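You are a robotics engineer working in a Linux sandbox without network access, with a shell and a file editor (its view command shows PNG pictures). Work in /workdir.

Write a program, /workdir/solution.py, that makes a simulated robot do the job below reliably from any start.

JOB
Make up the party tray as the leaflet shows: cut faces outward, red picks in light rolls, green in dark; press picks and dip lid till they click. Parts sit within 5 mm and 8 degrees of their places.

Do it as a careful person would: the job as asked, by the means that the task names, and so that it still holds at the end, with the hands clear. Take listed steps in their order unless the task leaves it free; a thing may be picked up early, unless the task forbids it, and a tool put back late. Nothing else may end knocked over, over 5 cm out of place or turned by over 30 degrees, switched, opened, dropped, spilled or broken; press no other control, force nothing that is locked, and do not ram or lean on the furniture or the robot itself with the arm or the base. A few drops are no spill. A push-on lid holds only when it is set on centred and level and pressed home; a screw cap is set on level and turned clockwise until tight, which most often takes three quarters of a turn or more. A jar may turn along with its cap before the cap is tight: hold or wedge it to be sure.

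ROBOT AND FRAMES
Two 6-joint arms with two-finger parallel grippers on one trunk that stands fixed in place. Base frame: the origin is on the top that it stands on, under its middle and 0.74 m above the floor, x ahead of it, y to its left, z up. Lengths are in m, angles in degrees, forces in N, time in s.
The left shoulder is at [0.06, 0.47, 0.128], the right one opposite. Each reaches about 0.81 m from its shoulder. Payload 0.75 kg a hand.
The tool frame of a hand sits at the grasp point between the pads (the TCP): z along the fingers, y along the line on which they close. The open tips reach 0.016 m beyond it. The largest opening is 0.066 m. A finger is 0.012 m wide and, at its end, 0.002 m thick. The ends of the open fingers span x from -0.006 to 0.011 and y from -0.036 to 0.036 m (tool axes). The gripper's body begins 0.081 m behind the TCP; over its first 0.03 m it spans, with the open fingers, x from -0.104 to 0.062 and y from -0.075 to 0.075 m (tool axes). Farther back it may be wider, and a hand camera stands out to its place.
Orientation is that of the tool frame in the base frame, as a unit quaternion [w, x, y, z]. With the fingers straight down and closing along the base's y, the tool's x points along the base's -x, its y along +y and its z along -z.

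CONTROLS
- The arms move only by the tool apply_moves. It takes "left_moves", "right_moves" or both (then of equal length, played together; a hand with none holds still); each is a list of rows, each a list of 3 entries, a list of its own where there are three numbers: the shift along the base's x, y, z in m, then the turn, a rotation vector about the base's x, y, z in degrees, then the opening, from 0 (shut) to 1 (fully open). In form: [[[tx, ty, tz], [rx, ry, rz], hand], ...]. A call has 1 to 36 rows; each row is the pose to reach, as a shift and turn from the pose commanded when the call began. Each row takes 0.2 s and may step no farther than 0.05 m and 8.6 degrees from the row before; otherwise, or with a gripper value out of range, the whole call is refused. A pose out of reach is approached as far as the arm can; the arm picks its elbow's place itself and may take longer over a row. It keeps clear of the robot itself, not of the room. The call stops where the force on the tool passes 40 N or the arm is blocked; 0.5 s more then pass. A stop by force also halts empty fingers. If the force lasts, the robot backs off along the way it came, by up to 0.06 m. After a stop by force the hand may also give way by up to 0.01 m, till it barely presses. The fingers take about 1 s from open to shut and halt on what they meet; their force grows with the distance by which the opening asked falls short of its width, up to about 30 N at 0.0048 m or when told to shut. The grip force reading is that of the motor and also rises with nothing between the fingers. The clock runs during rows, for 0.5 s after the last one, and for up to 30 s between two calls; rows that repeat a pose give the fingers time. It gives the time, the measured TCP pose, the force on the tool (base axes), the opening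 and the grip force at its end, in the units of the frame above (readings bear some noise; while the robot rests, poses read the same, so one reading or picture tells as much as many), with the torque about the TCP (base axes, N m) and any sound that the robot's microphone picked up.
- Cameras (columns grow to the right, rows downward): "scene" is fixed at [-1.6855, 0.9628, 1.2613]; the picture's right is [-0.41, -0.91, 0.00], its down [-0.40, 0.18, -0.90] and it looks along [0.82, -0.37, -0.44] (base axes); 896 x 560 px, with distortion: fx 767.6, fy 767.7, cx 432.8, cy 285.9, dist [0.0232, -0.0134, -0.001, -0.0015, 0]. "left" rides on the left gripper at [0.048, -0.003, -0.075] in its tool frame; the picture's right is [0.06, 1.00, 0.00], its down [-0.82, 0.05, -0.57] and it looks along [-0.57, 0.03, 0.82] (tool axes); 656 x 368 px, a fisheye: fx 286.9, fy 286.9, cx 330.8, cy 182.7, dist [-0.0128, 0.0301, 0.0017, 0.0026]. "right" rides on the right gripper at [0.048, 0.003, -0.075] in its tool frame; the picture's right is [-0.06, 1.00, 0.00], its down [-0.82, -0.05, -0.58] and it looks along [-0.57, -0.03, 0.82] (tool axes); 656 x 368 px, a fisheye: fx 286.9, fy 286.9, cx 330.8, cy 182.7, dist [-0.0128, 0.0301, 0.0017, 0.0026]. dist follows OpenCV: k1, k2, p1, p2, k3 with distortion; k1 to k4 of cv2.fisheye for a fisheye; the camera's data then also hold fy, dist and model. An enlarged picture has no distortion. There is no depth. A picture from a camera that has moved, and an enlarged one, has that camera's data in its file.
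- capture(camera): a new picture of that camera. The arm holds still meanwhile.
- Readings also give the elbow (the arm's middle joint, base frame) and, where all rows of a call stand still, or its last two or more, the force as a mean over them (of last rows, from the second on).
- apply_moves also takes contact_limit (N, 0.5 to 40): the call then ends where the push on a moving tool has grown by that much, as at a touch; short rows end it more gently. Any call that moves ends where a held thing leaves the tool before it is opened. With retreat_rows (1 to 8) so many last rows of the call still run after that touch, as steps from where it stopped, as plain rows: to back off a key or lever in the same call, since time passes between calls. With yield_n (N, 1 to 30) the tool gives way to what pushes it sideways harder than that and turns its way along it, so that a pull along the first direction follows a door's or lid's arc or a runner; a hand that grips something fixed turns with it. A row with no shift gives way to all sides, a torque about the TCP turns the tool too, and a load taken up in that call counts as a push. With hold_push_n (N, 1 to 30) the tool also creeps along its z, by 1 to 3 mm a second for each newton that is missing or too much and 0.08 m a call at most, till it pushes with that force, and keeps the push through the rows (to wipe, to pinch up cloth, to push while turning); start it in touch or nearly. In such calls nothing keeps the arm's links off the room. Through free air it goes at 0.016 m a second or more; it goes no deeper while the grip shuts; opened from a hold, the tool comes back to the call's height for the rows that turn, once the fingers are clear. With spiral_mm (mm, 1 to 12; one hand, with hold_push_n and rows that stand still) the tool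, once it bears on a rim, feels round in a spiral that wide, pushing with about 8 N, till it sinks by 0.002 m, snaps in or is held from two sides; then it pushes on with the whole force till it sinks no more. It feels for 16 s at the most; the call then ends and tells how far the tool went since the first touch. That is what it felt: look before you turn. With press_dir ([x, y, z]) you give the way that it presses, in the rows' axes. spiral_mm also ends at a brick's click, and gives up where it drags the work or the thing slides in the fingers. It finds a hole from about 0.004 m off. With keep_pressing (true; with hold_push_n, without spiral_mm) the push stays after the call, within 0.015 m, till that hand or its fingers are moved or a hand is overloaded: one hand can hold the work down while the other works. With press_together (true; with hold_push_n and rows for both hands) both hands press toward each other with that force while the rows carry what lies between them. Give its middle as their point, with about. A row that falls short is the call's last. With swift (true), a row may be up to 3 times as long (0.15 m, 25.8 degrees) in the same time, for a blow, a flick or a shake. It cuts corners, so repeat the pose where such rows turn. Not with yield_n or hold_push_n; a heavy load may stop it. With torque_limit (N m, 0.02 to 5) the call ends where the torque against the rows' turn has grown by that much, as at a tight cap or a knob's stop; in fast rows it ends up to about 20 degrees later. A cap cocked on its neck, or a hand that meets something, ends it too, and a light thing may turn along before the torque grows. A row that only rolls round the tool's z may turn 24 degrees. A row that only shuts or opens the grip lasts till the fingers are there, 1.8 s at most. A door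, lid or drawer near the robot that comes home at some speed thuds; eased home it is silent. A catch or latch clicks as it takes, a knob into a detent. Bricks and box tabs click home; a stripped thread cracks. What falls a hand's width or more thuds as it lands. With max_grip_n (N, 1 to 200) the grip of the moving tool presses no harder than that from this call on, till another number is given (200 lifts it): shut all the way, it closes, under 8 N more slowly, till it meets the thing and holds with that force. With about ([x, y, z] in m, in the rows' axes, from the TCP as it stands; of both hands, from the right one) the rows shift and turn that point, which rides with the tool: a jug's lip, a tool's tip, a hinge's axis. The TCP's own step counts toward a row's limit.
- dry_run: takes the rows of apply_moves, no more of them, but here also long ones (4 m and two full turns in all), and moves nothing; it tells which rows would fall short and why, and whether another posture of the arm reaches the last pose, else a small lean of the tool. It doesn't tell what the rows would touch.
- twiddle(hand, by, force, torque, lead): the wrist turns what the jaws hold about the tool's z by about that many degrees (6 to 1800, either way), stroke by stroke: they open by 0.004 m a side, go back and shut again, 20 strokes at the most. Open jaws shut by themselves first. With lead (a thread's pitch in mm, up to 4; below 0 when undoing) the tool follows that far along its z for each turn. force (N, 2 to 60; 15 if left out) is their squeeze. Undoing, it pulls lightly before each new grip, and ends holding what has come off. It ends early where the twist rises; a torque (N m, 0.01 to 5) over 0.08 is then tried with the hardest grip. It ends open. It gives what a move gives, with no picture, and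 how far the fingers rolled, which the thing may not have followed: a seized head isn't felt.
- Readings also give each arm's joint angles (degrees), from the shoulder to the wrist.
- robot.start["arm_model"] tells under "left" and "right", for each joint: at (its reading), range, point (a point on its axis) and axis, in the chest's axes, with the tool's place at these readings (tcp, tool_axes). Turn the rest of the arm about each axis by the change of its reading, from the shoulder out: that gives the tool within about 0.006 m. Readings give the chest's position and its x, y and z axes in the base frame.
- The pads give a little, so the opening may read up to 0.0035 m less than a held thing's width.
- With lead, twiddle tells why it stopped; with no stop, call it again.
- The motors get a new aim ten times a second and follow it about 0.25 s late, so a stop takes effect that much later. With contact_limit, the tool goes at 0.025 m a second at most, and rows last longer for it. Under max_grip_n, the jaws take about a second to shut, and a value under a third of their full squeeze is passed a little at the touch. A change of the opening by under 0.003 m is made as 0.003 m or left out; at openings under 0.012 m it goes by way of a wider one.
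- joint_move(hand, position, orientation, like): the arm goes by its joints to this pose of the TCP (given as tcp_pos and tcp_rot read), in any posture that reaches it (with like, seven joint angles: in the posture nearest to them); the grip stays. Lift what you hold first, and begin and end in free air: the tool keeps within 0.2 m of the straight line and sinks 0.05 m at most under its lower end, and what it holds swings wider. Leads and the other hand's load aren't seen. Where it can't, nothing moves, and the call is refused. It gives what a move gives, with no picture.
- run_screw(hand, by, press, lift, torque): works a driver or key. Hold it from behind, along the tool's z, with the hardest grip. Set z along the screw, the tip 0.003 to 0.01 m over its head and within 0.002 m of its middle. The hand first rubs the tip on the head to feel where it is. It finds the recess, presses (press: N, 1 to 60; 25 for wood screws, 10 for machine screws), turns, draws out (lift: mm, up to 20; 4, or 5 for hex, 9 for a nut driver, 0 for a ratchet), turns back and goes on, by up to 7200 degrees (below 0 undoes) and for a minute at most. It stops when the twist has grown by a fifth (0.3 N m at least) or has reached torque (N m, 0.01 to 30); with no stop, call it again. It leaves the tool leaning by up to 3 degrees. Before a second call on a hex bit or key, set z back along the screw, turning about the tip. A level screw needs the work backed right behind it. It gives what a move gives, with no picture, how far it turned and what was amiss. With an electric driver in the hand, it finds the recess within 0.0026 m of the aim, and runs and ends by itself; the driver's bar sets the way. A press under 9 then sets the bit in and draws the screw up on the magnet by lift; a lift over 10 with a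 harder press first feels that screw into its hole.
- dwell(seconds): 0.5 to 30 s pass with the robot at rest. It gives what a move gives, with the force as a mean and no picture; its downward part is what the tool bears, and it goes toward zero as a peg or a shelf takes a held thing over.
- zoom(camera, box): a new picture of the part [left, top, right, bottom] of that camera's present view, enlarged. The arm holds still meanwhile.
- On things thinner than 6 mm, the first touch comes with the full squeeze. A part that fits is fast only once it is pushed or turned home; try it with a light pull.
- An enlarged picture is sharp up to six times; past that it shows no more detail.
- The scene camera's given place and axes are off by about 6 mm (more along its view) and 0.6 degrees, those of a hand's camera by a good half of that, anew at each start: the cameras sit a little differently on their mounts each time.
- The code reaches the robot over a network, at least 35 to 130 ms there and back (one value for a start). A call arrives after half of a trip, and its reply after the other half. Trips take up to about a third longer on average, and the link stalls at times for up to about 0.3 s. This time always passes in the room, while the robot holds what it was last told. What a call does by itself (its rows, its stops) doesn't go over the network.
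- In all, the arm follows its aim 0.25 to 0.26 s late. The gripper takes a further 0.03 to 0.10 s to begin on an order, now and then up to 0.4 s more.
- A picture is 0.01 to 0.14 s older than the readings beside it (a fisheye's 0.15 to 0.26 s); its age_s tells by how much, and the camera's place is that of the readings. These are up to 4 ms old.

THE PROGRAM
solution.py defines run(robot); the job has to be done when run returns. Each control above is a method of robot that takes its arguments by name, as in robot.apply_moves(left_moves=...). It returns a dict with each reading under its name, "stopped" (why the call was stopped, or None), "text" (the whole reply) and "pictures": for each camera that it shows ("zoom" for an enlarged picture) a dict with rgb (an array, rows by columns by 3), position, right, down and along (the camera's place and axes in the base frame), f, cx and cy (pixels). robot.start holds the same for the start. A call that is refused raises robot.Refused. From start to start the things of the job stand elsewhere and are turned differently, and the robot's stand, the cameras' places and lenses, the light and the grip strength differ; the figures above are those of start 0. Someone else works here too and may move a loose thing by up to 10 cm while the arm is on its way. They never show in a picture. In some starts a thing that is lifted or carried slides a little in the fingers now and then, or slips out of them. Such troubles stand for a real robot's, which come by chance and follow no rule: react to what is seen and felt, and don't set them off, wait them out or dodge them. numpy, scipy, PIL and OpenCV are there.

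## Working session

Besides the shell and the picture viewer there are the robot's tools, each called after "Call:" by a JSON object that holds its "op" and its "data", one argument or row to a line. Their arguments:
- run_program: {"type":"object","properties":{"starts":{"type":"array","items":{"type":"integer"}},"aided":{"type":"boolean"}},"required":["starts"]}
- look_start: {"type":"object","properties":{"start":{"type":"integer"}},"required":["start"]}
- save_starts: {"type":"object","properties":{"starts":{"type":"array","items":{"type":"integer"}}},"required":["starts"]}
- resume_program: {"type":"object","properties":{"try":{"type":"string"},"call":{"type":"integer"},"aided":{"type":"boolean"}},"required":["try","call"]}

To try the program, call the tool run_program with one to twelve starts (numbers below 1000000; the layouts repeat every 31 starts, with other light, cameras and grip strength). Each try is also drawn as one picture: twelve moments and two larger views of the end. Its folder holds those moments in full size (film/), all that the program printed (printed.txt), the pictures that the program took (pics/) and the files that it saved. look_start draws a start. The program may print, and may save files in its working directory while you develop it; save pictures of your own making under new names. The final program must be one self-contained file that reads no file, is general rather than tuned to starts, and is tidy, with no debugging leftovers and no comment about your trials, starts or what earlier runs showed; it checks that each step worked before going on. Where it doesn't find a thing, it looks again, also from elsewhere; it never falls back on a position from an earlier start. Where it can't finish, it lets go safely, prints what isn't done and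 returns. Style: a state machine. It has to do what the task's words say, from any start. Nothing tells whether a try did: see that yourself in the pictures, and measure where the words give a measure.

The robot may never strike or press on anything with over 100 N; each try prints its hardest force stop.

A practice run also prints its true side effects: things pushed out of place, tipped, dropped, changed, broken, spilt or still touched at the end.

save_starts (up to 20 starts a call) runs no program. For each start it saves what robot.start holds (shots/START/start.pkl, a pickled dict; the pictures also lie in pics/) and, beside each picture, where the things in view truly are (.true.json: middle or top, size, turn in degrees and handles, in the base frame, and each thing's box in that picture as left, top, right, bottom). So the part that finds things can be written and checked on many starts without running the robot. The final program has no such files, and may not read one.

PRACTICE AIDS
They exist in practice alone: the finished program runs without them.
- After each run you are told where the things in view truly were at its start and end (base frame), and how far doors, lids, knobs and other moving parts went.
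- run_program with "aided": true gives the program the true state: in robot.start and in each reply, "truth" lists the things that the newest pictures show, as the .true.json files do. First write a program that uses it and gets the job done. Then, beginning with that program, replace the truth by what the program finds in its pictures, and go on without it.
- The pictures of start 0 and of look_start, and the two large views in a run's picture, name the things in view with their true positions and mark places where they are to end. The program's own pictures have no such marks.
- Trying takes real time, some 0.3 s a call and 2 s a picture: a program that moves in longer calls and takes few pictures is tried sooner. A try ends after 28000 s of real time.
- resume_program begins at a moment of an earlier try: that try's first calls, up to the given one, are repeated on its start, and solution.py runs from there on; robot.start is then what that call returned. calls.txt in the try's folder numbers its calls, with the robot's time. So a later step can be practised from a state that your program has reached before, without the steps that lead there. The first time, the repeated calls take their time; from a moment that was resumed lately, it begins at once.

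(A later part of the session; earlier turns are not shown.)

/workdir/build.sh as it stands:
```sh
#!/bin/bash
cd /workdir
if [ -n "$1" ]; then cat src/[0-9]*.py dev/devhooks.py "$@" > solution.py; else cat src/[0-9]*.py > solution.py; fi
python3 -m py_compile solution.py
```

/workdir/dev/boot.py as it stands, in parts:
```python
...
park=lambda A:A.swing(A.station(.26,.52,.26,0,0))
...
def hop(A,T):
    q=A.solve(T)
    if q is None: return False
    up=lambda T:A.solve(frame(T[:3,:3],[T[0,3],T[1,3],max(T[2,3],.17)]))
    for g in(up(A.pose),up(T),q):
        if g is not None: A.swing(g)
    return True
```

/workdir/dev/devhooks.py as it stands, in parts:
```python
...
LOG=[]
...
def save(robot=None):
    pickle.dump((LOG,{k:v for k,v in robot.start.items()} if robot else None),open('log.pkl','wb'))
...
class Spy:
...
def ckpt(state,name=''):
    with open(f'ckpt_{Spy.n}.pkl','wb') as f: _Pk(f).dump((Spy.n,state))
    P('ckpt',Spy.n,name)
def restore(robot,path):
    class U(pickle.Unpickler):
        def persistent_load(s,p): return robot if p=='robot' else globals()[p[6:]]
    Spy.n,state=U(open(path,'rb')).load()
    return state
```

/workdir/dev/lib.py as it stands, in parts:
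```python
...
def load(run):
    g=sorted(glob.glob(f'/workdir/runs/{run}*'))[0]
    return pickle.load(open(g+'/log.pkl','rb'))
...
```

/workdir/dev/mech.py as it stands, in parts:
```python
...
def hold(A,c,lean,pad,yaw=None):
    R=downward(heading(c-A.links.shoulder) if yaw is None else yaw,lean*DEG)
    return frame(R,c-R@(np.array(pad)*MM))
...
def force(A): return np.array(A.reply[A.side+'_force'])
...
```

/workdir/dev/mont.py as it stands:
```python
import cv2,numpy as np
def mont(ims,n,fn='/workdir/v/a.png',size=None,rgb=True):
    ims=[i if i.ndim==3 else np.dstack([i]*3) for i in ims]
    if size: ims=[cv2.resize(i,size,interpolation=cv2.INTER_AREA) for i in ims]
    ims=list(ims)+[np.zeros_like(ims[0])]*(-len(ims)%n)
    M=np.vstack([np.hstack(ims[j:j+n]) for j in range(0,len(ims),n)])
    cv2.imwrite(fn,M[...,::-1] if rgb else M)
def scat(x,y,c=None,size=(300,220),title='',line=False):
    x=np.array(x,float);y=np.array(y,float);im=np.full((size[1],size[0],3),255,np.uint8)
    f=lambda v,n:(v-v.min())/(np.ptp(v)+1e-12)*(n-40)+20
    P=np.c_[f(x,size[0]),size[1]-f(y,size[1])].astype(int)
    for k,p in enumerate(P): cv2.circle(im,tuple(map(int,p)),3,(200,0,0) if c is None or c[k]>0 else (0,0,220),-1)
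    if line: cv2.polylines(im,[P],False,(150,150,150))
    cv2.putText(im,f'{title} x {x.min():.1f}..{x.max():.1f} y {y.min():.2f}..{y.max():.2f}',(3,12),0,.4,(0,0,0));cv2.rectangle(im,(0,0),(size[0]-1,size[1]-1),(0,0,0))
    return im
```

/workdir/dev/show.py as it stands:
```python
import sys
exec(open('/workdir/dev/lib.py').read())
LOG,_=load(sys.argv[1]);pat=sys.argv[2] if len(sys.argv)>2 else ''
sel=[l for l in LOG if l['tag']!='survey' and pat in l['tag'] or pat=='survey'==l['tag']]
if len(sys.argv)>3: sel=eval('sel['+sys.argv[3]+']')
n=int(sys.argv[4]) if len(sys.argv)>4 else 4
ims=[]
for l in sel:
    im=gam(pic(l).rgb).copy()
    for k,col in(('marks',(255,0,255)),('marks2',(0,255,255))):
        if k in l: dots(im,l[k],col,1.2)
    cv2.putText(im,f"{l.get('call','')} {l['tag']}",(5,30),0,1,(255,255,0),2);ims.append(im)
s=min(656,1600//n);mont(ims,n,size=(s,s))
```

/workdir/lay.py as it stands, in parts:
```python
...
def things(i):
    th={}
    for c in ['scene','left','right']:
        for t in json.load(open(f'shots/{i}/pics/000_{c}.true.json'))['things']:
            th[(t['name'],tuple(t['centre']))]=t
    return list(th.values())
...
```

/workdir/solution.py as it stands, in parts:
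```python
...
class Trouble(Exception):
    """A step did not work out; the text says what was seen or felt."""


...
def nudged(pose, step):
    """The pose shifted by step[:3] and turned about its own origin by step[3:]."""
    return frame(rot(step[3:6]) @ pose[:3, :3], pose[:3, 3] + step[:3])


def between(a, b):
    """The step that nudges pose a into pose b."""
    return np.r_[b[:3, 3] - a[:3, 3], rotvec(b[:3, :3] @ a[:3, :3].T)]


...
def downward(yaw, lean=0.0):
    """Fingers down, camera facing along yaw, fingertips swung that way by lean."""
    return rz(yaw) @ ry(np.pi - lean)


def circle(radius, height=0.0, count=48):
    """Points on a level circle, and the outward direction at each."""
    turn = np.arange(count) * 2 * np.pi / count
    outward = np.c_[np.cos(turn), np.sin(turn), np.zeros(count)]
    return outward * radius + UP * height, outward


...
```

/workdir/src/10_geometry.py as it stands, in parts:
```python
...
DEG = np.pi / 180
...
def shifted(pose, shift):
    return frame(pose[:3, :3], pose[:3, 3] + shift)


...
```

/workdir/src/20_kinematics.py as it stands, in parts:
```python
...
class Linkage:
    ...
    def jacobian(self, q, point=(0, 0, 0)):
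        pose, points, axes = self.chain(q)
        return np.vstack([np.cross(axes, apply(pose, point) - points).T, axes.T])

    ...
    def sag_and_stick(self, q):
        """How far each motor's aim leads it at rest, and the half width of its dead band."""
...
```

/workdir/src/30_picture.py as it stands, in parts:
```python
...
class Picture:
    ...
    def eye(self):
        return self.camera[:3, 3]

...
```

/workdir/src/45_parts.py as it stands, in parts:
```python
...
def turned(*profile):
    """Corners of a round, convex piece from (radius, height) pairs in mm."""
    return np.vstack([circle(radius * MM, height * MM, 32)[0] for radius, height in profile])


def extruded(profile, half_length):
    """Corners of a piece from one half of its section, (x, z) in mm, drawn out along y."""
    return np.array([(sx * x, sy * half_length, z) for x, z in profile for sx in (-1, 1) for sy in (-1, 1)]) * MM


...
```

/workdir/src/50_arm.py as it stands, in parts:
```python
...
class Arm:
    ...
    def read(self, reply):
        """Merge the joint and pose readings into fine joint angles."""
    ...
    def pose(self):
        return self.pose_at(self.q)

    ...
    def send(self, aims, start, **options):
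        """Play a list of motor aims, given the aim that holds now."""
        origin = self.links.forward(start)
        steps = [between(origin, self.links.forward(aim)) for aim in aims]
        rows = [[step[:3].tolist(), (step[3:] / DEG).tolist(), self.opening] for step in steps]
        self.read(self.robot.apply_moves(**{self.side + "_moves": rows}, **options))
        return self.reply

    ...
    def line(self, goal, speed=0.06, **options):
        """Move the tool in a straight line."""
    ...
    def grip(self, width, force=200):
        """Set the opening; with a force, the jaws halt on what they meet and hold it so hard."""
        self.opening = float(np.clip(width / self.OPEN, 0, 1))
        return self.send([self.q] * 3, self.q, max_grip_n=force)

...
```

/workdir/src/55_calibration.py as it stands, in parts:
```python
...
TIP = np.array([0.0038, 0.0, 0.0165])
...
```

Call:
{"op": "resume_program", "data": {
  "try": "016_start3",
  "call": 200
}}

```text
start 3: the program crashed; ended at 446 s after 62 calls; force stops 0; side effects: pt pick1 is still touched; picture: runs/017_start3/film.png
truly, at the start (base frame, m): party platter middle [0.373, 0.026, 0.008], turned -86.0 degrees; ham hoagie portion middle [0.253, 0.515, 0.035], turned -163.0 degrees; turkey hoagie portion middle [0.369, 0.432, 0.038], turned -113.0 degrees; ham hoagie portion middle [0.476, 0.487, 0.038], turned 43.0 degrees; turkey hoagie portion middle [0.517, 0.401, 0.034], turned 131.0 degrees; ham hoagie portion middle [0.143, 0.296, 0.028], turned 74.0 degrees; turkey hoagie portion middle [0.534, 0.313, 0.028], turned -56.0 degrees; honey mustard dip middle [0.211, -0.18, 0.03], turned 39.0 degrees; bead pick middle [0.463, -0.189, 0.046], turned -91.0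 degrees; bead pick middle [0.462, -0.231, 0.046], turned -91.0 degrees; bead pick middle [0.461, -0.315, 0.046], turned -91.0 degrees; bead pick middle [0.462, -0.273, 0.046], turned -91.0 degrees; bead pick middle [0.461, -0.357, 0.046], turned -91.0 degrees; bead pick middle [0.461, -0.399, 0.046], turned -91.0 degrees; dip lid middle [0.248, -0.357, 0.015], turned 59.0 degrees; cutting board middle [0.346, -0.292, 0.016], turned -91.0 degrees
truly, at the end (base frame, m): party platter middle [0.374, 0.027, 0.008], turned -86.0 degrees; ham hoagie portion middle [0.253, 0.515, 0.035], turned -163.0 degrees; turkey hoagie portion middle [0.322, 0.1, 0.032], turned -146.0 degrees; ham hoagie portion middle [0.476, 0.487, 0.038], turned 43.0 degrees; turkey hoagie portion middle [0.517, 0.401, 0.034], turned 131.0 degrees; ham hoagie portion middle [0.411, 0.104, 0.032], turned 154.0 degrees; turkey hoagie portion middle [0.534, 0.313, 0.028], turned -56.0 degrees; honey mustard dip middle [0.373, 0.027, 0.024], turned 37.0 degrees; bead pick middle [0.322, 0.1, 0.066], turned -64.0 degrees; bead pick middle [0.462, -0.232, 0.138], turned -89.0 degrees; bead pick middle [0.462, -0.315, 0.046], turned -90.0 degrees; bead pick middle [0.463, -0.273, 0.046], turned -91.0 degrees; bead pick middle [0.462, -0.357, 0.046], turned -91.0 degrees; bead pick middle [0.461, -0.399, 0.046], turned -91.0 degrees; dip lid middle [0.373, 0.027, 0.042], turned 88.0 degrees; cutting board middle [0.346, -0.292, 0.016], turned -91.0 degrees
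Traceback (most recent call last):
  File "solution.py", line 909, in run
    ih,G=carry(R,pick,ih,pl,lambda:roll.pose@frame(None,[0,0,.056]),.012)
         ~~~~~^^^^^^^^^^^^^^^^^^^^^^^^^^^^^^^^^^^^^^^^^^^^^^^^^^^^^^^^^^^
  File "solution.py", line 890, in carry
    for g in(A.pose,H): A.swing(A.solve(frame(g[:3,:3],[g[0,3],g[1,3],top])))
                        ~~~~~~~^^^^^^^^^^^^^^^^^^^^^^^^^^^^^^^^^^^^^^^^^^^^^^
  File "solution.py", line 590, in swing
    legs = int(np.ceil(self.rows_between(self.q, goal, speed) / 24 + 1e-6))
                       ~~~~~~~~~~~~~~~~~^^^^^^^^^^^^^^^^^^^^^
  File "solution.py", line 584, in rows_between
    poses = [self.links.forward(a + (b - a) * t) for t in np.linspace(0, 1, 9)]
                                     ~~^~~
TypeError: unsupported operand type(s) for -: 'NoneType' and 'float'
```

```bash
cd /workdir && cat runs/017_start3/out.txt; python3 dev/show.py 017_start3 '' : 5
```

```text
  fit pick 0.75 63 [1.5, 3.2, -0.1, 2.1, 1.5, -1.2]
 trim [0.0, 0.1, 0.2, 0.1, 0.0, -0.1]
  fit pick 0.78 66 [-0.6, -0.5, 1.0, -0.1, 0.7, 0.2]
 trim [-0.3, -0.1, 0.0, -0.2, 0.2, 0.1]
 grip 0.0117 22.1 [] [-5.1, -2.9, -0.1]
 grip 0.0117 21.8 [] [-4.3, -3.3, -0.5]
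 lifted 0.0116 [] [0.4, 1.2, -4.7]
  fit pick 0.92 55 [0.5, -1.2, 0.6, -0.8, -0.6, -0.1]
  fit pick 1.0 59 [0.0, -0.2, 0.3, 0.1, -0.2, -0.0]
  fit platter 0.46 79 [0.1, -1.7, 0.1, -0.1, 0.0, 0.3]
 trim [-1.4, -0.9, 0.3, -0.5, 0.2, -0.0]
  fit roll 0.74 37 [-1.0, -2.1, -0.0, -0.7, 0.6, -0.3]
 trim [-0.0, -0.5, 1.2, 0.1, -0.1, -0.0]
ckpt 228 pick hover
 down -0.008 [0.7, -0.6, -5.6, -0.1, -0.3, -0.1] [3.9, 10.6, 2.0] 0.0116 []
 down -0.02 [1.7, -0.3, -23.0, -0.2, 0.0, -0.1] [0.4, 2.4, 3.0] 0.0116 []
 down -0.03 [0.5, -0.5, -28.8, -0.1, 0.0, -0.0] [4.9, 10.5, 0.0] 0.0116 []
 down -0.04 [2.3, 1.2, -31.9, 1.1, -0.7, 0.1] [1.3, 2.0, 10.4] 0.0116 ['heard: snap']
[]
  fit pick 0.76 64 [-0.6, -0.1, 5.3, 0.4, 0.6, -0.0]
  fit pick 0.77 60 [2.4, 2.5, 0.9, 2.2, 1.6, -0.2]
 trim [1.0, 0.0, 0.0, 0.3, 0.0, -0.4]
  fit pick 0.75 59 [-0.1, -0.1, 0.9, 0.1, -0.2, -0.2]
 trim [-0.9, -0.3, 0.7, -0.1, -0.1, 0.0]
 grip 0.0118 22.4 [] [-4.5, -3.0, 0.4]
 grip 0.0118 22.3 [] [-3.2, -3.0, 0.7]
 lifted 0.0117 [] [0.1, 0.1, -3.8]
  fit pick 0.97 57 [0.1, -0.9, 0.2, -1.5, -0.4, 0.1]
```

View /workdir/v/a.png

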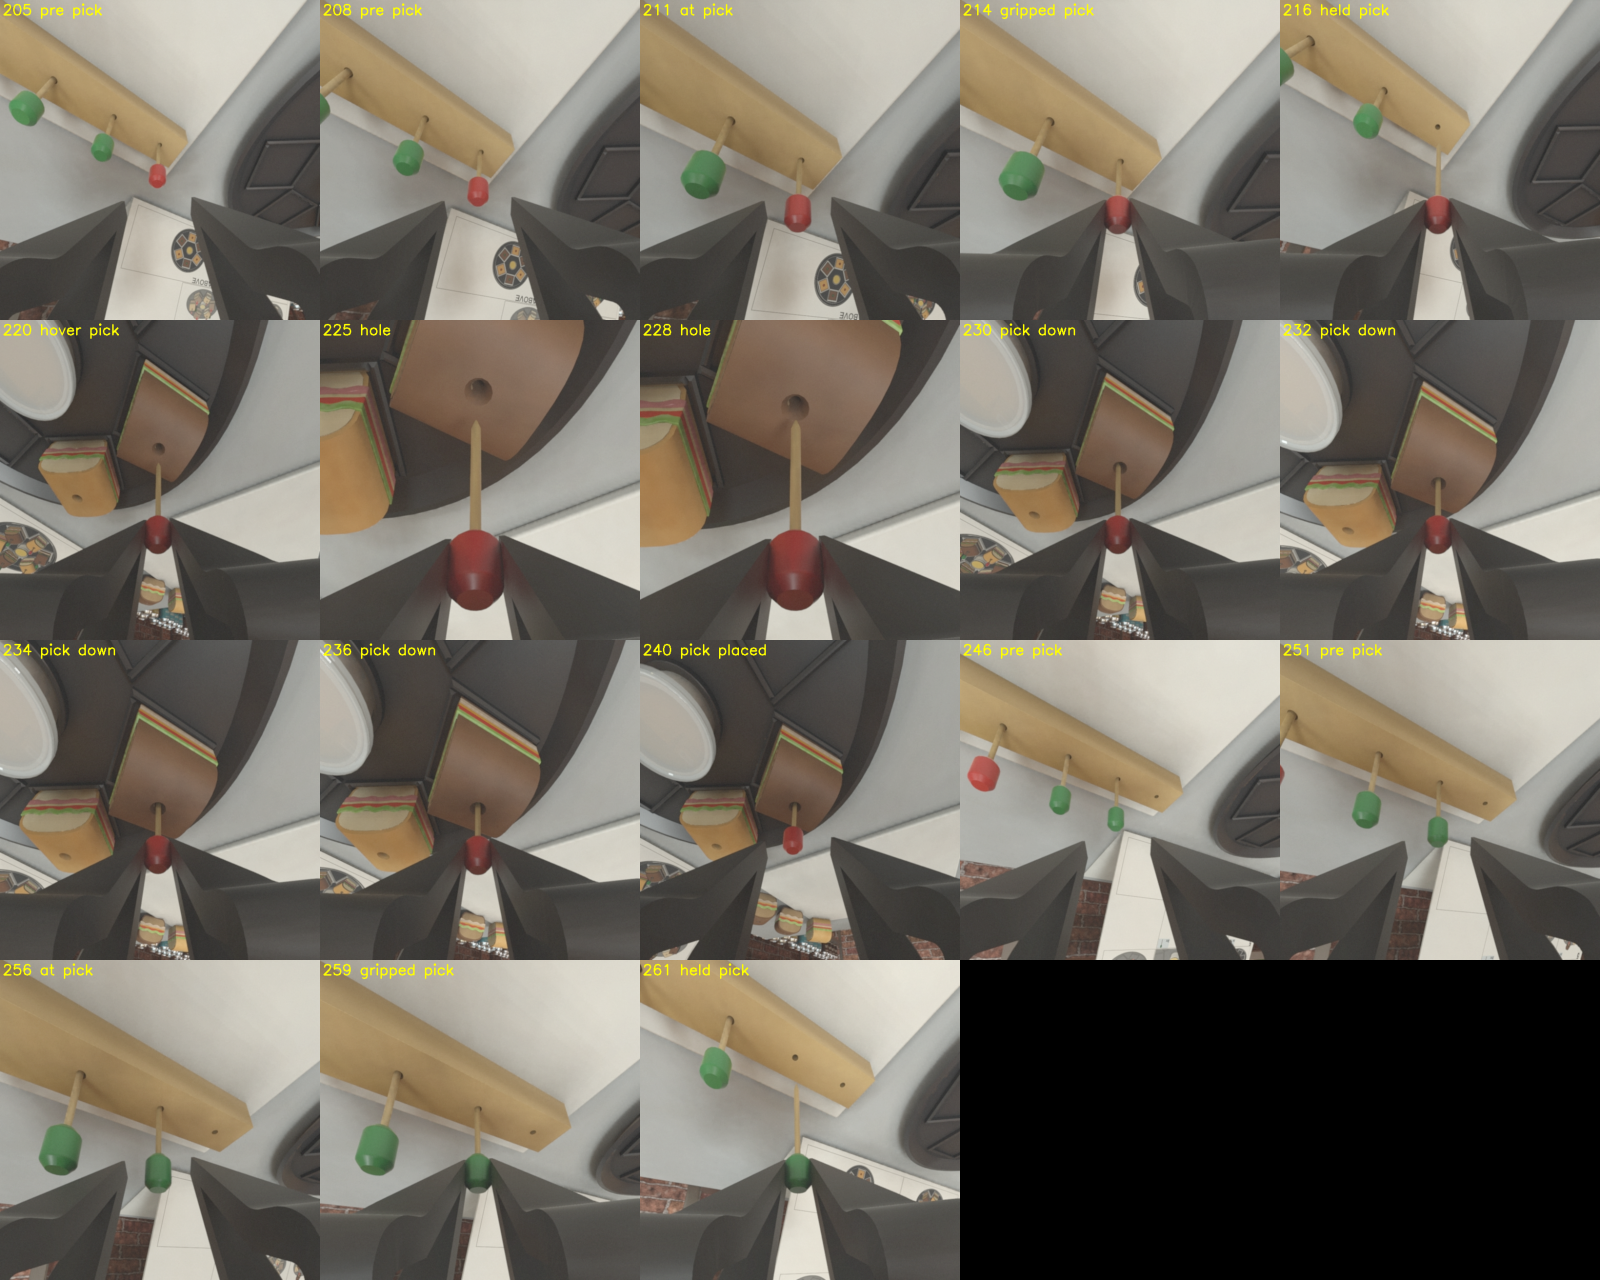

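```bash
cd /workdir && grep -E "^##|tcp_pos|_force:|heard" runs/016_start3/texts.txt | sed -n 12,62p | cut -c1-150; cat dev/e7.py | head -30; python3 - <<'E'
import sys; sys.path.insert(0,'/workdir')
from lay import things
import numpy as np
for i in range(31):
    T=things(i);p=[t for t in T if 'platter' in t['name']][0];l=[t for t in T if 'leaf' in t['name']]
    b=[(t['centre'][:2],t['yaw']) for t in T if 'board' in t['name']]
    print(i,p['centre'][:2],p['yaw'],[(t['centre'][:2],t['yaw']) for t in l],b)
E
```

```text
right_finger_force: 15.7
## 118 apply_moves {'right_moves': (5, [-0.0031, -0.002, -0.0052], 0.0)}
right_tcp_pos: [0.3699, 0.0336, 0.0731]
right_force: [6.6, 10.3, 0.1]
right_finger_force: 15.1
## 119 apply_moves {'right_moves': (5, [0.0014, 0.0019, 0.0015], 0.0)}
right_tcp_pos: [0.371, 0.0349, 0.0744]
right_force: [6.8, 11.7, 0.2]
right_finger_force: 15.4
## 120 zoom {'camera': 'right', 'box': [150, 0, 510, 200]}
## 121 apply_moves {'right_moves': (5, [0.0006, -0.0022, -0.0311], 0.0)}
right_tcp_pos: [0.3715, 0.0359, 0.064]
right_force: [0.4, 1.3, 3.0]
right_finger_force: 15.3
## 122 zoom {'camera': 'right', 'box': [150, 0, 510, 200]}
## 123 apply_moves {'right_moves': (4, [-0.0009, -0.0011, -0.0067], 0.0)}
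right_tcp_pos: [0.3718, 0.0363, 0.0634]
right_force: [2.1, 3.2, 13.2]
right_finger_force: 15.8
## 124 zoom {'camera': 'right', 'box': [150, 0, 510, 200]}
## 125 apply_moves {'right_moves': (5, [-0.0027, -0.0006, -0.0111], 0.0)}
right_tcp_pos: [0.3718, 0.0364, 0.0635]
right_force: [-3.7, -6.6, 15.8]
right_finger_force: 15.5
## 126 zoom {'camera': 'right', 'box': [150, 0, 510, 200]}
## 127 apply_moves {'right_moves': (7, [0.0001, -0.0026, -0.0162], 0.0)}
right_tcp_pos: [0.3724, 0.036, 0.0624]
right_force: [-7.5, -13.5, 24.6]
right_finger_force: 15.3
heard: snap
## 128 zoom {'camera': 'right', 'box': [150, 0, 510, 200]}
## 129 apply_moves {'right_moves': (5, [-0.0022, 0.0004, 0.0402], 0.0)}
right_tcp_pos: [0.3659, 0.0284, 0.0641]
right_force: [-5.9, -9.0, -1.2]
right_finger_force: 15.6
## 130 apply_moves {'right_moves': (3, [0.0, 0.0, 0.0], 1.0), 'max_grip_n': 200}
right_tcp_pos: [0.366, 0.0284, 0.0638]
right_force: [-5.8, -8.9, -1.0]
right_finger_force: 0.1
## 131 apply_moves {'right_moves': (6, [-0.0036, -0.0058, 0.0511], 1.0)}
right_tcp_pos: [0.3614, 0.0229, 0.0983]
right_force: [1.1, 1.4, -2.7]
right_finger_force: 0.0
## 132 zoom {'camera': 'right', 'box': [150, 0, 510, 200]}
## 133 apply_moves {'right_moves': (19, [0.0765, -0.344, 0.1185], 1.0)}
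right_tcp_pos: [0.4425, -0.3146, 0.2319]
right_force: [6.0, 2.3, 1.7]
right_finger_force: 0.0
## 134 apply_moves {'right_moves': (16, [-0.1814, -0.2035, 0.0193], 1.0)}
right_tcp_pos: [0.261, -0.5211, 0.2585]
right_force: [3.9, -0.5, 2.6]
def run(robot):
    A=Arm(robot,'left');K=A.links
    cmd=[A.q.copy()]
    def go(aims):
        A.send(aims,cmd[0]);cmd[0]=aims[-1].copy()
    def big(q):
        n=int(A.rows_between(cmd[0],q,.12))+4
        go([cmd[0]+(q-cmd[0])*t for t in np.linspace(0,1,n+1)[1:]])
    for ci,(p,yaw,lean) in enumerate([([.33,.25,.2],-40,0),([.42,-.03,.16],-55,35)]):
        q=K.inverse(frame(downward(yaw*DEG,lean*DEG),p));big(q)
        for s in [1]*16+[-1]*22+[1]*22:
            go([cmd[0]+s*.1*DEG]*2)
            LOG.append(dict(ci=ci,tag='stair',cmd=cmd[0],q=A.q))
        rng=np.random.default_rng(0)
        for k in range(14):
            c=q+rng.uniform(-1,1,6)*.7*DEG
            st=K.sag_and_stick(c)[1]
            go([c+st*a*(-1)**j*m for j,a in enumerate(np.linspace(1.6,.6,10)) for m in (0,1,1)]+[c])
            LOG.append(dict(ci=ci,tag='dither',cmd=cmd[0],q=A.q))
    save(robot)
0 [0.384, -0.003] -87.0 [([0.649, -0.015], -90.0)] [([0.334, 0.314], -87.0)]
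1 [0.39, -0.01] -90.0 [] [([0.365, 0.319], -93.0)]
2 [0.39, -0.06] -90.0 [] [([0.358, 0.265], -86.0)]
3 [0.373, 0.026] -86.0 [] [([0.346, -0.292], -91.0)]
4 [0.371, 0.015] -86.0 [] [([0.371, -0.318], -92.0), ([0.337, 0.332], -88.0)]
5 [0.39, -0.01] -90.0 [] [([0.36, -0.334], -88.0)]
6 [0.368, 0.037] -95.0 [([0.651, 0.051], -89.0)] [([0.358, -0.289], -86.0), ([0.339, 0.364], -95.0)]
7 [0.378, -0.006] -87.0 [] [([0.37, 0.305], -90.0)]
8 [0.382, 0.003] -94.0 [] [([0.356, -0.312], -90.0)]
9 [0.38, -0.035] -93.0 [] [([0.337, -0.36], -90.0), ([0.37, 0.305], -90.0)]
10 [0.364, -0.007] -89.0 [] [([0.37, -0.325], -90.0)]
11 [0.37, -0.013] -90.0 [] [([0.363, 0.308], -89.0)]
12 [0.39, -0.01] -90.0 [] [([0.33, -0.334], -85.0)]
13 [0.385, -0.008] -88.0 [] [([0.361, 0.327], -86.0)]
14 [0.39, -0.06] -90.0 [] [([0.373, -0.367], -89.0)]
15 [0.353, -0.013] -88.0 [] [([0.375, -0.321], -90.0)]
16 [0.39, -0.06] -90.0 [] [([0.364, -0.41], -96.0)]
17 [0.39, -0.01] -90.0 [([0.65, -0.024], -90.0)] [([0.362, -0.323], -90.0), ([0.364, 0.31], -88.0)]
18 [0.381, -0.068] -93.0 [] [([0.346, 0.263], -86.0), ([0.355, -0.384], -90.0)]
19 [0.372, -0.026] -89.0 [([0.65, -0.01], -90.0)] [([0.37, 0.305], -90.0), ([0.342, -0.35], -99.0)]
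20 [0.374, -0.074] -83.0 [([0.65, -0.06], -90.0)] [([0.341, 0.264], -95.0), ([0.354, -0.406], -88.0)]
21 [0.376, 0.006] -89.0 [([0.646, -0.045], -92.0)] [([0.354, 0.324], -95.0), ([0.349, -0.348], -96.0)]
22 [0.39, -0.01] -90.0 [] [([0.361, 0.318], -97.0)]
23 [0.386, -0.057] -92.0 [] [([0.372, 0.257], -88.0)]
24 [0.388, -0.008] -88.0 [] [([0.372, 0.313], -88.0)]
25 [0.39, -0.01] -90.0 [] [([0.369, -0.333], -89.0)]
26 [0.39, -0.01] -90.0 [] [([0.328, -0.319], -87.0)]
27 [0.376, 0.003] -86.0 [([0.65, -0.01], -90.0)] [([0.371, 0.33], -93.0), ([0.357, -0.33], -91.0)]
28 [0.374, 0.003] -87.0 [] [([0.341, -0.336], -98.0)]
29 [0.37, 0.009] -92.0 [([0.65, -0.01], -90.0)] [([0.375, 0.336], -90.0)]
30 [0.381, 0.009] -89.0 [] [([0.356, -0.337], -94.0)]
```

```bash
cd /workdir && cat > dev/m4.py <<'E'
def run(robot):
    robot=Spy(robot)
    try:
        L,R,pl,T,cup,lid=restore(robot,'/workdir/runs/016_start3/ckpt_200.pkl')
        rng=np.random.default_rng(0)
        for A,c,lean in((R,[.25,-.25,.01],0),(R,[.16,.05,0],15),(L,[.16,-.05,0],15)):
            G=hold(A,np.array(c),lean,(3.8,0,16.5));A.grip(0);hop(A,shifted(G,[0,0,.02]));A.line(shifted(G,[0,0,-.002]),.02)
            base=A.q+A.links.sag_and_stick(A.q)[0]+A.slack;aim=base.copy();J=A.links.jacobian(A.q,TIP)
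            for k in range(14):
                F=np.r_[rng.uniform(-3,3,2),-rng.uniform(5,22),0,0,0]
                new=base+(J.T@F)/np.array([300,250,200,60,60,60])
                A.send([aim+(new-aim)*t for t in(.25,.5,.75,1,1,1,1)],aim);aim=new
                w=np.r_[force(A),A.reply[A.side+'_wrist_torque']]
                LOG.append(dict(c=str(c),lead=aim-A.q,tau=-A.links.jacobian(A.q).T@w,F=F,w=w,pos=A.pose[:3,3],stop=A.reply['stopped']))
                if A.reply['stopped']: break
            A.send([base]*3,aim);A.line(shifted(A.pose,[0,0,.1]));park(A)
    finally: save(robot)
E
./build.sh dev/boot.py dev/mech.py dev/m4.py
```

```text
(no output)
```

Call:
{"op": "resume_program", "data": {
  "try": "016_start3",
  "call": 200
}}

```text
start 3: the program ran to its end; ended at 518 s after 69 calls; force stops 1, the hardest at 44 N; side effects: none; picture: runs/018_start3/film.png
truly, at the start (base frame, m): party platter middle [0.373, 0.026, 0.008], turned -86.0 degrees; ham hoagie portion middle [0.253, 0.515, 0.035], turned -163.0 degrees; turkey hoagie portion middle [0.369, 0.432, 0.038], turned -113.0 degrees; ham hoagie portion middle [0.476, 0.487, 0.038], turned 43.0 degrees; turkey hoagie portion middle [0.517, 0.401, 0.034], turned 131.0 degrees; ham hoagie portion middle [0.143, 0.296, 0.028], turned 74.0 degrees; turkey hoagie portion middle [0.534, 0.313, 0.028], turned -56.0 degrees; honey mustard dip middle [0.211, -0.18, 0.03], turned 39.0 degrees; bead pick middle [0.463, -0.189, 0.046], turned -91.0 degrees; bead pick middle [0.462, -0.231, 0.046], turned -91.0 degrees; bead pick middle [0.461, -0.315, 0.046], turned -91.0 degrees; bead pick middle [0.462, -0.273, 0.046], turned -91.0 degrees; bead pick middle [0.461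, -0.357, 0.046], turned -91.0 degrees; bead pick middle [0.461, -0.399, 0.046], turned -91.0 degrees; dip lid middle [0.248, -0.357, 0.015], turned 59.0 degrees; cutting board middle [0.346, -0.292, 0.016], turned -91.0 degrees
truly, at the end (base frame, m): party platter middle [0.374, 0.027, 0.008], turned -86.0 degrees; ham hoagie portion middle [0.253, 0.515, 0.035], turned -163.0 degrees; turkey hoagie portion middle [0.323, 0.101, 0.032], turned -147.0 degrees; ham hoagie portion middle [0.476, 0.487, 0.038], turned 43.0 degrees; turkey hoagie portion middle [0.517, 0.401, 0.034], turned 131.0 degrees; ham hoagie portion middle [0.411, 0.104, 0.032], turned 154.0 degrees; turkey hoagie portion middle [0.534, 0.313, 0.028], turned -56.0 degrees; honey mustard dip middle [0.373, 0.027, 0.024], turned 37.0 degrees; bead pick middle [0.464, -0.189, 0.046], turned -90.0 degrees; bead pick middle [0.464, -0.231, 0.046], turned -90.0 degrees; bead pick middle [0.463, -0.315, 0.046], turned -90.0 degrees; bead pick middle [0.463, -0.273, 0.046], turned -90.0 degrees; bead pick middle [0.462, -0.357, 0.046], turned -90.0 degrees; bead pick middle [0.462, -0.399, 0.046], turned -90.0 degrees; dip lid middle [0.373, 0.027, 0.042], turned 88.0 degrees; cutting board middle [0.334, 0.362, 0.005], turned -89.0 degrees
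```

```bash
cd /workdir && python3 - <<'E'
exec(open('dev/lib.py').read())
LOG,_=load('018')
for c in sorted({l['c'] for l in LOG}):
    S=[l for l in LOG if l['c']==c]
    for l in S: print(l['F'][:3].round(0),l['w'].round(1),(l['pos']*1e3).round(1),(l['lead']/DEG).round(1),l['tau'].round(1),l['stop'])
    S=[l for l in S if not l['stop']]
    if len(S)>3:
        X=np.array([l['lead'] for l in S]);Y=np.array([l['tau'] for l in S])
        print(c,[np.polyfit(X[:,j],Y[:,j],1).round(1) for j in range(6)],[round(np.corrcoef(X[:,j],Y[:,j])[0,1],2) for j in range(6)])
E
```

```text
[ -0.   0. -18.] [-0.6 -5.7 24.9  0.2  0.   0. ] [158.5 -50.3  18.4] [0.1 2.  1.4 0.1 1.2 0. ] [ 0.9 13.9  9.8  0.3  2.4  0. ] None
[ -1.   1. -17.] [-0.3 -3.2 27.8  0.   0.   0. ] [158.5 -50.3  18.4] [ 0.1  1.9  1.4  0.1  1.4 -0. ] [ 0.4 15.3 10.1  0.3  2.3  0. ] None
[  3.  -2. -17.] [-2.   2.3 32.   0.5  0.2  0. ] [158.7 -50.2  18.4] [0.4 1.8 1.  0.3 0.6 0.1] [ 0.8 16.6  9.2  0.4  1.   0.1] None
[ 3.  3. -5.] [ 0.2 -1.3 14.   0.   0.1  0. ] [158.7 -50.1  18.5] [0.5 0.4 0.3 0.3 0.7 0.2] [-0.   7.7  5.   0.1  1.1  0.1] None
[  2.   3. -21.] [-0.3 -8.2 24.8 -0.1  0.1  0. ] [158.3 -50.2  18.3] [0.5 2.4 1.8 0.2 1.8 0.2] [ 0.9 14.3 10.9  0.5  3.1  0.1] None
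[ -2.   3. -20.] [ 0.  -6.2 25.  -0.2 -0.1 -0. ] [158.2 -50.2  18.4] [ 0.1  2.3  1.9 -0.6  1.7  0.3] [ 0.6 14.4 10.4  0.2  2.9 -0. ] None
[ 2. -0. -9.] [-1.3  3.8 24.   0.2  0.1  0. ] [158.7 -50.1  18.5] [ 0.4  0.8  0.5 -0.1  0.3  0.3] [ 0.3 12.4  6.4  0.2  0.5  0. ] None
[  2.   3. -10.] [-1.7 -3.  20.5  0.2  0.  -0. ] [158.6 -50.1  18.5] [0.5 1.  0.7 0.1 1.  0.2] [ 1.2 11.2  7.4  0.4  1.6 -0. ] None
[  0.  -0. -21.] [-0.7 -2.2 28.2  0.2  0.1  0. ] [158.4 -50.1  18.3] [ 0.3  2.3  1.4 -0.2  1.4  0.2] [ 0.6 15.3  9.8  0.3  2.   0. ] None
[ -3.   1. -15.] [ 1.7 -5.1 23.5  0.2  0.   0. ] [158.5 -50.2  18.4] [-0.1  1.7  1.2 -0.2  1.4 -0.1] [-0.4 13.1  9.3  0.   2.3  0. ] None
[-3.  1. -5.] [-0.5  1.9 14.1 -0.  -0.1 -0. ] [158.9 -50.4  18.6] [-0.2  0.3  0.5 -0.1  0.4 -0.3] [ 0.1  7.5  4.1  0.   0.6 -0. ] None
[  2.   0. -21.] [-0.5 -5.1 31.3  0.2  0.  -0. ] [158.4 -50.4  18.5] [0.4 2.3 1.5 0.1 1.3 0.2] [ 0.8 17.3 11.7  0.3  2.7 -0. ] None
[-3.  2. -6.] [ 0.5  1.  19.5  0.2 -0.  -0. ] [158.7 -50.4  18.6] [-0.1  0.5  0.4 -0.3  0.9 -0.1] [-0.3 10.3  6.  -0.1  0.9 -0. ] None
[ -1.  -0. -21.] [ 0.5 -4.4 27.9  0.2  0.  -0. ] [158.5 -50.5  18.5] [ 0.   2.4  1.6  0.1  1.4 -0.1] [ 0.2 15.4 10.5  0.2  2.4 -0. ] None
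[0.16, -0.05, 0] [array([69.9,  0.2]), array([196. ,   7.8]), array([232.9,   4.1]), array([18.2,  0.2]), array([102.5,  -0.1]), array([5., 0.])] [np.float64(0.63), np.float64(0.89), np.float64(0.92), np.float64(0.5), np.float64(0.95), np.float64(0.34)]
[ -1.   0. -10.] [-0.2 -1.  20.1 -0.3  0.1 -0. ] [160.8  49.3  16.9] [ 0.1  1.   0.6 -0.   0.5  0.2] [ 0.  10.3  5.8  0.1  0.6 -0. ] None
[  1.  -1. -12.] [-0.6  3.4 19.  -0.1  0.1 -0. ] [160.8  49.3  16.9] [-0.1  1.1  0.8 -0.2  0.8  0.2] [-0.6 10.4  7.1 -0.1  1.6 -0.1] None
[  2.  -2. -16.] [ 0.6  5.3 24.3 -0.2  0.2 -0.1] [160.8  49.3  17. ] [-0.3  1.6  1.2 -0.3  1.1  0. ] [-0.1 13.3  9.4  0.   2.2 -0.1] None
[ -2.   2. -18.] [ 1.  -2.6 23.2  0.  -0.   0. ] [160.9  49.4  17. ] [0.4 1.9 1.2 0.  0.6 0.5] [ 0.8 12.1  6.7  0.4  0.9  0. ] None
[-2.  2. -6.] [-1.3 -7.4 17.5 -0.2  0.  -0. ] [160.9  49.3  16.9] [ 0.3  0.3  0.1 -0.3 -0.2  0.6] [ 0.1  8.3  2.9  0.1 -0.6 -0. ] None
[ -1.  -2. -13.] [ 1.1  7.1 21.1 -0.2  0.1 -0.1] [160.8  49.3  17. ] [ 0.1  1.3  1.1 -0.1  1.   0.3] [-0.1 11.9  9.   0.   2.4 -0.1] None
[ 2. -2. -6.] [-2.   0.4 13.8 -0.1  0.  -0.1] [160.8  49.3  17. ] [-0.2  0.4  0.5 -0.5  0.3  0.4] [-1.   7.3  4.4 -0.2  0.7 -0.1] None
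[-1. -2. -7.] [ 0.6  2.6 16.5 -0.2  0.  -0. ] [160.8  49.3  17. ] [ 0.   0.5  0.6 -0.3  0.5  0.6] [ 0.1  8.9  6.   0.1  1.2 -0. ] None
[  0.  -1. -16.] [ 0.3  5.  24.6 -0.2  0.1 -0.1] [160.9  49.3  17. ] [-0.   1.7  1.4 -0.3  0.9  0.5] [-0.3 13.5  9.3  0.1  2.1 -0.1] None
[ -2.   3. -11.] [-1.2 -8.8 24.8 -0.3  0.  -0. ] [160.9  49.4  16.9] [ 0.2  0.9  0.6  0.2 -0.1  0.5] [ 0.3 11.9  4.7  0.2 -0.6 -0. ] None
[ -2.   1. -21.] [ 1.2  2.4 26.2 -0.2  0.1  0. ] [160.9  49.4  17. ] [ 0.4  2.2  1.7 -0.1  0.8  0.8] [ 0.4 14.   9.   0.3  1.7  0. ] None
[ -0.   3. -13.] [-0.7 -6.6 21.9 -0.   0.  -0. ] [160.9  49.3  17. ] [ 0.1  1.2  0.8 -0.2 -0.   0.6] [ 0.3 10.9  4.8  0.1 -0.1 -0. ] None
[ -0.   1. -22.] [ 0.6  3.4 30.  -0.2  0.2 -0.1] [160.9  49.3  17. ] [ 0.1  2.3  1.7 -0.2  0.8  0.6] [ 0.  16.1 10.5  0.   2.1 -0.1] None
[  3.  -0. -18.] [-0.7 -0.9 25.9  0.1  0.2 -0.1] [160.8  49.2  17. ] [-0.3  1.8  1.4 -0.5  0.7  0.4] [-0.2 13.7  8.  -0.1  1.3 -0.1] None
[0.16, 0.05, 0] [array([84. , -0.1]), array([204.3,   7. ]), array([247.9,   2.7]), array([37.2,  0.2]), array([133.4,  -0.1]), array([ 6.5, -0.1])] [np.float64(0.76), np.float64(0.94), np.float64(0.91), np.float64(0.73), np.float64(0.97), np.float64(0.42)]
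[ 1. -1. -6.] [-1.   1.1 18.3 -0.3  0.2 -0. ] [ 252.4 -246.5   27.1] [-0.1  0.2  0.2 -0.  -0.1 -0.2] [-0.4  5.1  3.9 -0.1 -0.2 -0. ] None
[ -3.   2. -21.] [ 2.2 -0.8 35.2 -0.1  0.1  0. ] [ 252.4 -246.4   26.9] [0.4 1.3 1.1 0.4 0.  0.3] [ 0.6 10.5  8.2  0.6  0.2  0. ] None
[  1.   1. -14.] [-3.1 -1.7 34.6 -0.4  0.4  0. ] [ 252.5 -246.5   26.9] [ 0.2  0.8  0.5 -0.1 -0.4  0.3] [-0.4  9.4  6.  -0.  -1.   0. ] None
[ 3.  2. -5.] [-5.1 -7.  26.2 -0.3  0.3 -0.1] [ 252.6 -246.6   27. ] [ 0.   0.1 -0.3 -0.1 -0.7  0. ] [ 0.3  6.5  2.1  0.1 -2.  -0. ] None
[  2.  -3. -17.] [ 0.1  1.9 34.1 -0.3  0.4 -0.1] [ 252.4 -246.4   26.9] [-0.3  1.1  0.9 -0.1  0.1 -0.4] [-0.2  9.9  7.9 -0.1  0.  -0.1] None
[ -2.   2. -14.] [ 0.6 -1.1 34.3 -0.4  0.3  0. ] [ 252.5 -246.3   26.9] [ 0.1  0.8  0.6  0.8 -0.1 -0.3] [ 0.4  9.7  7.1  0.4 -0.5  0. ] None
[-1. -0. -5.] [-0.9 -1.3 20.9 -0.   0.1 -0. ] [ 252.5 -246.4   27.1] [ 0.   0.3  0.2  0.3  0.2 -0.2] [ 0.1  6.   4.1  0.1 -0.3 -0. ] None
[ -2.   1. -16.] [ 1.3 -0.9 27.5 -0.3  0.2 -0. ] [ 252.6 -246.3   27. ] [0.3 1.  0.8 0.1 0.2 0.4] [ 0.5  7.9  6.   0.4 -0.1  0. ] None
[  1.  -1. -22.] [-1.3  0.3 32.4 -0.2  0.3 -0. ] [ 252.5 -246.3   26.9] [ 0.1  1.4  1.1 -0.2  0.1  0.1] [-0.3  9.3  6.8 -0.1 -0.2 -0. ] None
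[  3.   1. -16.] [-4.7 -3.5 31.4 -0.4  0.4 -0. ] [ 252.6 -246.3   26.9] [-0.1  0.9  0.4 -0.1 -0.5 -0.1] [-0.3  8.3  4.4 -0.  -1.5 -0. ] None
[ 1. -1. -7.] [-2.5 -2.  25.9 -0.1  0.2 -0.1] [ 252.4 -246.3   27. ] [-0.2  0.4  0.2  0.1 -0.1 -0.3] [-0.   7.2  4.4 -0.1 -0.7 -0.1] None
[  1.   0. -10.] [-3.1 -1.1 28.1 -0.3  0.4 -0. ] [ 252.5 -246.3   26.9] [-0.1  0.5  0.2  0.2 -0.2 -0.4] [-0.4  7.7  4.8 -0.1 -0.8 -0. ] None
[ -0.   2. -21.] [ 0.   0.8  0.7 -0.   0.   0. ] [ 252.5 -246.    27.4] [ 0.1  1.3  0.8  0.3 -0.3 -0. ] [-0.2  0.2  0.4 -0.   0.1  0.1] stopped in row 6 (right hand): the force on the tool passed its limit at 44 N (the readings are from after the stop); the commanded pose is now the measured one
[0.25, -0.25, 0.01] [array([70.3, -0. ]), array([198.7,   5.6]), array([224.5,   3.6]), array([37.5,  0. ]), array([122.2,  -0.3]), array([ 5., -0.])] [np.float64(0.65), np.float64(0.86), np.float64(0.92), np.float64(0.71), np.float64(0.93), np.float64(0.48)]
```

```bash
cd /workdir
cp -r src dev/src_old
cat > src/10_geometry.py <<'E'
"""Make up the party tray: dip, lid, light rolls, dark rolls, red picks, green picks.

The hand cameras survey the table and calibrate the arms against the platter. Every part is then
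found by fitting its shape to the edges in the pictures, looked at again before it is gripped,
lined up over its place by sight and checked once it has been let go. Lengths are in metres and
angles in radians unless a factor MM or DEG says otherwise.
"""

import time
from collections import Counter, namedtuple
from enum import Enum, auto
from functools import cached_property
from itertools import product

import cv2
import numpy as np
from scipy.optimize import least_squares
from scipy.spatial import ConvexHull
from scipy.spatial.transform import Rotation

MM = 1e-3
DEG = np.pi / 180
UP = np.array([0.0, 0.0, 1.0])


class Trouble(Exception):
    """A step did not work out; the text says what was seen or felt."""


# ---------------------------------------------------------------- geometry

def about(axis, angle):
    """Rotation matrices about the x, y or z axis, for an angle or an array of angles."""
    matrix = np.zeros(np.shape(angle) + (3, 3))
    a, b = (axis + 1) % 3, (axis + 2) % 3
    matrix[..., axis, axis] = 1
    matrix[..., a, a] = matrix[..., b, b] = np.cos(angle)
    matrix[..., b, a] = np.sin(angle)
    matrix[..., a, b] = -np.sin(angle)
    return matrix


def rx(angle):
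    return about(0, angle)


def ry(angle):
    return about(1, angle)


def rz(angle):
    return about(2, angle)


def rot(vector):
    return cv2.Rodrigues(np.array(vector, float))[0]


def rotvec(matrix):
    return Rotation.from_matrix(matrix).as_rotvec()


def norm(vector):
    return np.linalg.norm(vector, axis=-1)


def unit(vector):
    return np.asarray(vector, float) / (norm(vector)[..., None] + 1e-12)


def frame(rotation=np.eye(3), position=(0, 0, 0)):
    """A 4 x 4 pose, or an array of them."""
    pose = np.zeros(np.broadcast_shapes(np.shape(rotation)[:-2], np.shape(position)[:-1]) + (4, 4))
    pose[..., :3, :3], pose[..., :3, 3], pose[..., 3, 3] = rotation, position, 1
    return pose


def inv(pose):
    return np.linalg.inv(pose)


def apply(pose, points):
    """Points taken from the pose's frame into its parent's; each pose of an array takes them all."""
    origin = pose[..., :3, 3] if np.ndim(points) == 1 else pose[..., None, :3, 3]
    return np.asarray(points, float) @ np.swapaxes(pose[..., :3, :3], -1, -2) + origin


def shifted(pose, shift):
    return frame(pose[..., :3, :3], pose[..., :3, 3] + shift)


def backed(pose, distance):
    """A tool pose drawn back along the fingers."""
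    return shifted(pose, -distance * pose[..., :3, 2])


def nudged(pose, step):
    """The pose shifted by step[:3] and turned about its own origin by step[3:]."""
    return frame(rot(step[3:6]) @ pose[:3, :3], pose[:3, 3] + step[:3])


def between(a, b):
    """The step that nudges pose a into pose b."""
    return np.r_[b[:3, 3] - a[:3, 3], rotvec(b[:3, :3] @ a[:3, :3].T)]


def heading(vector):
    return np.arctan2(vector[..., 1], vector[..., 0])


def tilt_of(pose):
    return np.arccos(np.clip(pose[..., 2, 2], -1, 1))


def downward(yaw, lean=0.0):
    """Fingers down, camera facing along yaw, fingertips swung that way by lean."""
    return rz(yaw) @ ry(np.pi - lean)


def turns(count):
    return np.arange(count) * 2 * np.pi / count


def lattice(*axes):
    """All combinations of the values given for each coordinate."""
    return np.stack(np.meshgrid(*axes, indexing="ij"), -1).reshape(-1, len(axes)).astype(float)


def circle(radius, height=0.0, count=48):
    """Points on a level circle, and the outward direction at each."""
    outward = rz(turns(count))[:, :, 0]
    return outward * radius + UP * height, outward


def rectangle(half_x, half_y, height, count=14):
    """Points on a level rectangle, and the outward direction at each."""
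    along = np.linspace(-0.9, 0.9, count)
    points = np.vstack([lattice([-1, 1], along, [1]), lattice(along, [-1, 1], [1])])
    return points * [half_x, half_y, height], np.trunc(points) * [1, 1, 0]


def turned(*profile):
    """Corners of a round, convex piece from (radius, height) pairs in mm."""
    return np.vstack([circle(radius * MM, height * MM, 32)[0] for radius, height in profile])


def extruded(profile, half_length):
    """Corners of a piece from one half of its section, (x, z) in mm, drawn out along y."""
    return np.array([(sx * x, sy * half_length, z) for x, z in profile for sx in (-1, 1) for sy in (-1, 1)]) * MM


E
cat > src/20_kinematics.py <<'E'
# -------------------------------------------------------------- kinematics

class Linkage:
    """Six joints: waist, shoulder, elbow, forearm roll, wrist pitch, wrist roll."""

    LOW = np.array([-150, -60, 27, -100, 18, -166]) * DEG
    HIGH = np.array([150, 64, 165, 100, 119, 166]) * DEG
    STIFFNESS = np.array([150, 250, 280, 70, 130, 30])

    def __init__(self, start, side):
        model = start["arm_model"][side]
        point = np.array(model["point"])
        self.signs = np.array([-1, 1, 1, -1, 1, -1]) if side == "left" else np.ones(6)
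        q = self.angles(model["at"])
        self.shoulder = point[1] + np.array(start["chest position"])
        self.upper = (rz(q[0]) @ ry(q[1])).T @ (point[3] - point[1]) * [1, 0, 1]
        self.fore = norm(point[5] - point[3])
        self.hand = norm(np.array(model["tcp"]) - point[5])

    def angles(self, reading):
        return np.array(reading)[[0, 1, 3, 4, 5, 6]] * self.signs * DEG

    def chain(self, q):
        """Tool pose, a point on each joint's axis, and the axes."""
        waist = rz(q[0])
        arm = waist @ ry(q[1])
        elbow = self.shoulder + arm @ self.upper
        fore = arm @ ry(q[2])
        wrist = elbow + fore[:, 2] * self.fore
        rolled = fore @ rz(q[3])
        hand = rolled @ ry(q[4])
        pose = frame(hand @ rz(q[5]), wrist + hand[:, 2] * self.hand)
        points = np.array([self.shoulder, self.shoulder, elbow, wrist, wrist, wrist])
        return pose, points, np.array([UP, waist[:, 1], waist[:, 1], fore[:, 2], rolled[:, 1], hand[:, 2]])

    def forward(self, q):
        return self.chain(q)[0]

    def jacobian(self, q, point=(0, 0, 0)):
        pose, points, axes = self.chain(q)
        return np.vstack([np.cross(axes, apply(pose, point) - points).T, axes.T])

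    def inverse(self, pose):
        """Joint angles for a pose or an array of poses; one out of reach leaves the elbow straight."""
        wrist = pose[..., :3, 3] - self.hand * pose[..., :3, 2] - self.shoulder
        upper, crook = norm(self.upper), np.arctan2(self.upper[0], self.upper[2])
        cosine = np.clip((norm(wrist) ** 2 - upper ** 2 - self.fore ** 2) / (2 * upper * self.fore), -1, 1)
        bend, waist = np.arccos(cosine), heading(wrist)
        lift = (np.arctan2(norm(wrist[..., :2]), wrist[..., 2]) - crook
                - np.arctan2(self.fore * np.sin(bend), upper + self.fore * cosine))
        w = ry(-lift - bend - crook) @ rz(-waist) @ pose[..., :3, :3]
        return np.stack([waist, lift, bend + crook, heading(w[..., 2]), tilt_of(w),
                         np.arctan2(w[..., 2, 1], -w[..., 2, 0])], -1)

    def sag_and_stick(self, q):
        """How far each motor's aim leads it at rest, and the half width of its dead band."""
        pose, points, axes = self.chain(q)
        moment = (0.4 * (points[2] - points[1]) + 0.3 * (points[2] + points[3] - 2 * points[1])
                  + 0.9 * (apply(pose, [-0.01, 0, -0.11]) - points[1]))
        load = -9.81 * np.cross(moment, UP) @ axes[1]
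        sag = np.array([0, -0.06 - 0.155 * load, -0.5, 0, -0.08, 0])
        stick = np.array([0.13, 0.2 + 0.085 * abs(load), 0.3, 0.15, 0.17, 0.15])
        return sag * DEG, stick * DEG


E
python3 - <<'E'
import pickle,numpy as np
st=pickle.load(open('/workdir/runs/014_start3/log.pkl','rb'))[1]
a={};b={}
for f in('10_geometry','20_kinematics'):
    exec(open(f'/workdir/dev/src_old/{f}.py').read(),a);exec(open(f'/workdir/src/{f}.py').read(),b)
A,B=a['Linkage'](st,'left'),b['Linkage'](st,'left')
q=np.array([.3,.4,1.3,.2,1.2,-.7])
print(np.array(A.sag_and_stick(q))-B.sag_and_stick(q),B.inverse(B.forward(q)),B.inverse(np.array([B.forward(q)]*2)))
E
```

```text
[[ 0.00000000e+00 -3.46944695e-18  0.00000000e+00  0.00000000e+00
   0.00000000e+00  0.00000000e+00]
 [ 0.00000000e+00  5.20417043e-18  0.00000000e+00  0.00000000e+00
   0.00000000e+00  0.00000000e+00]] [ 0.3  0.4  1.3  0.2  1.2 -0.7] [[ 0.3  0.4  1.3  0.2  1.2 -0.7]
 [ 0.3  0.4  1.3  0.2  1.2 -0.7]]
```

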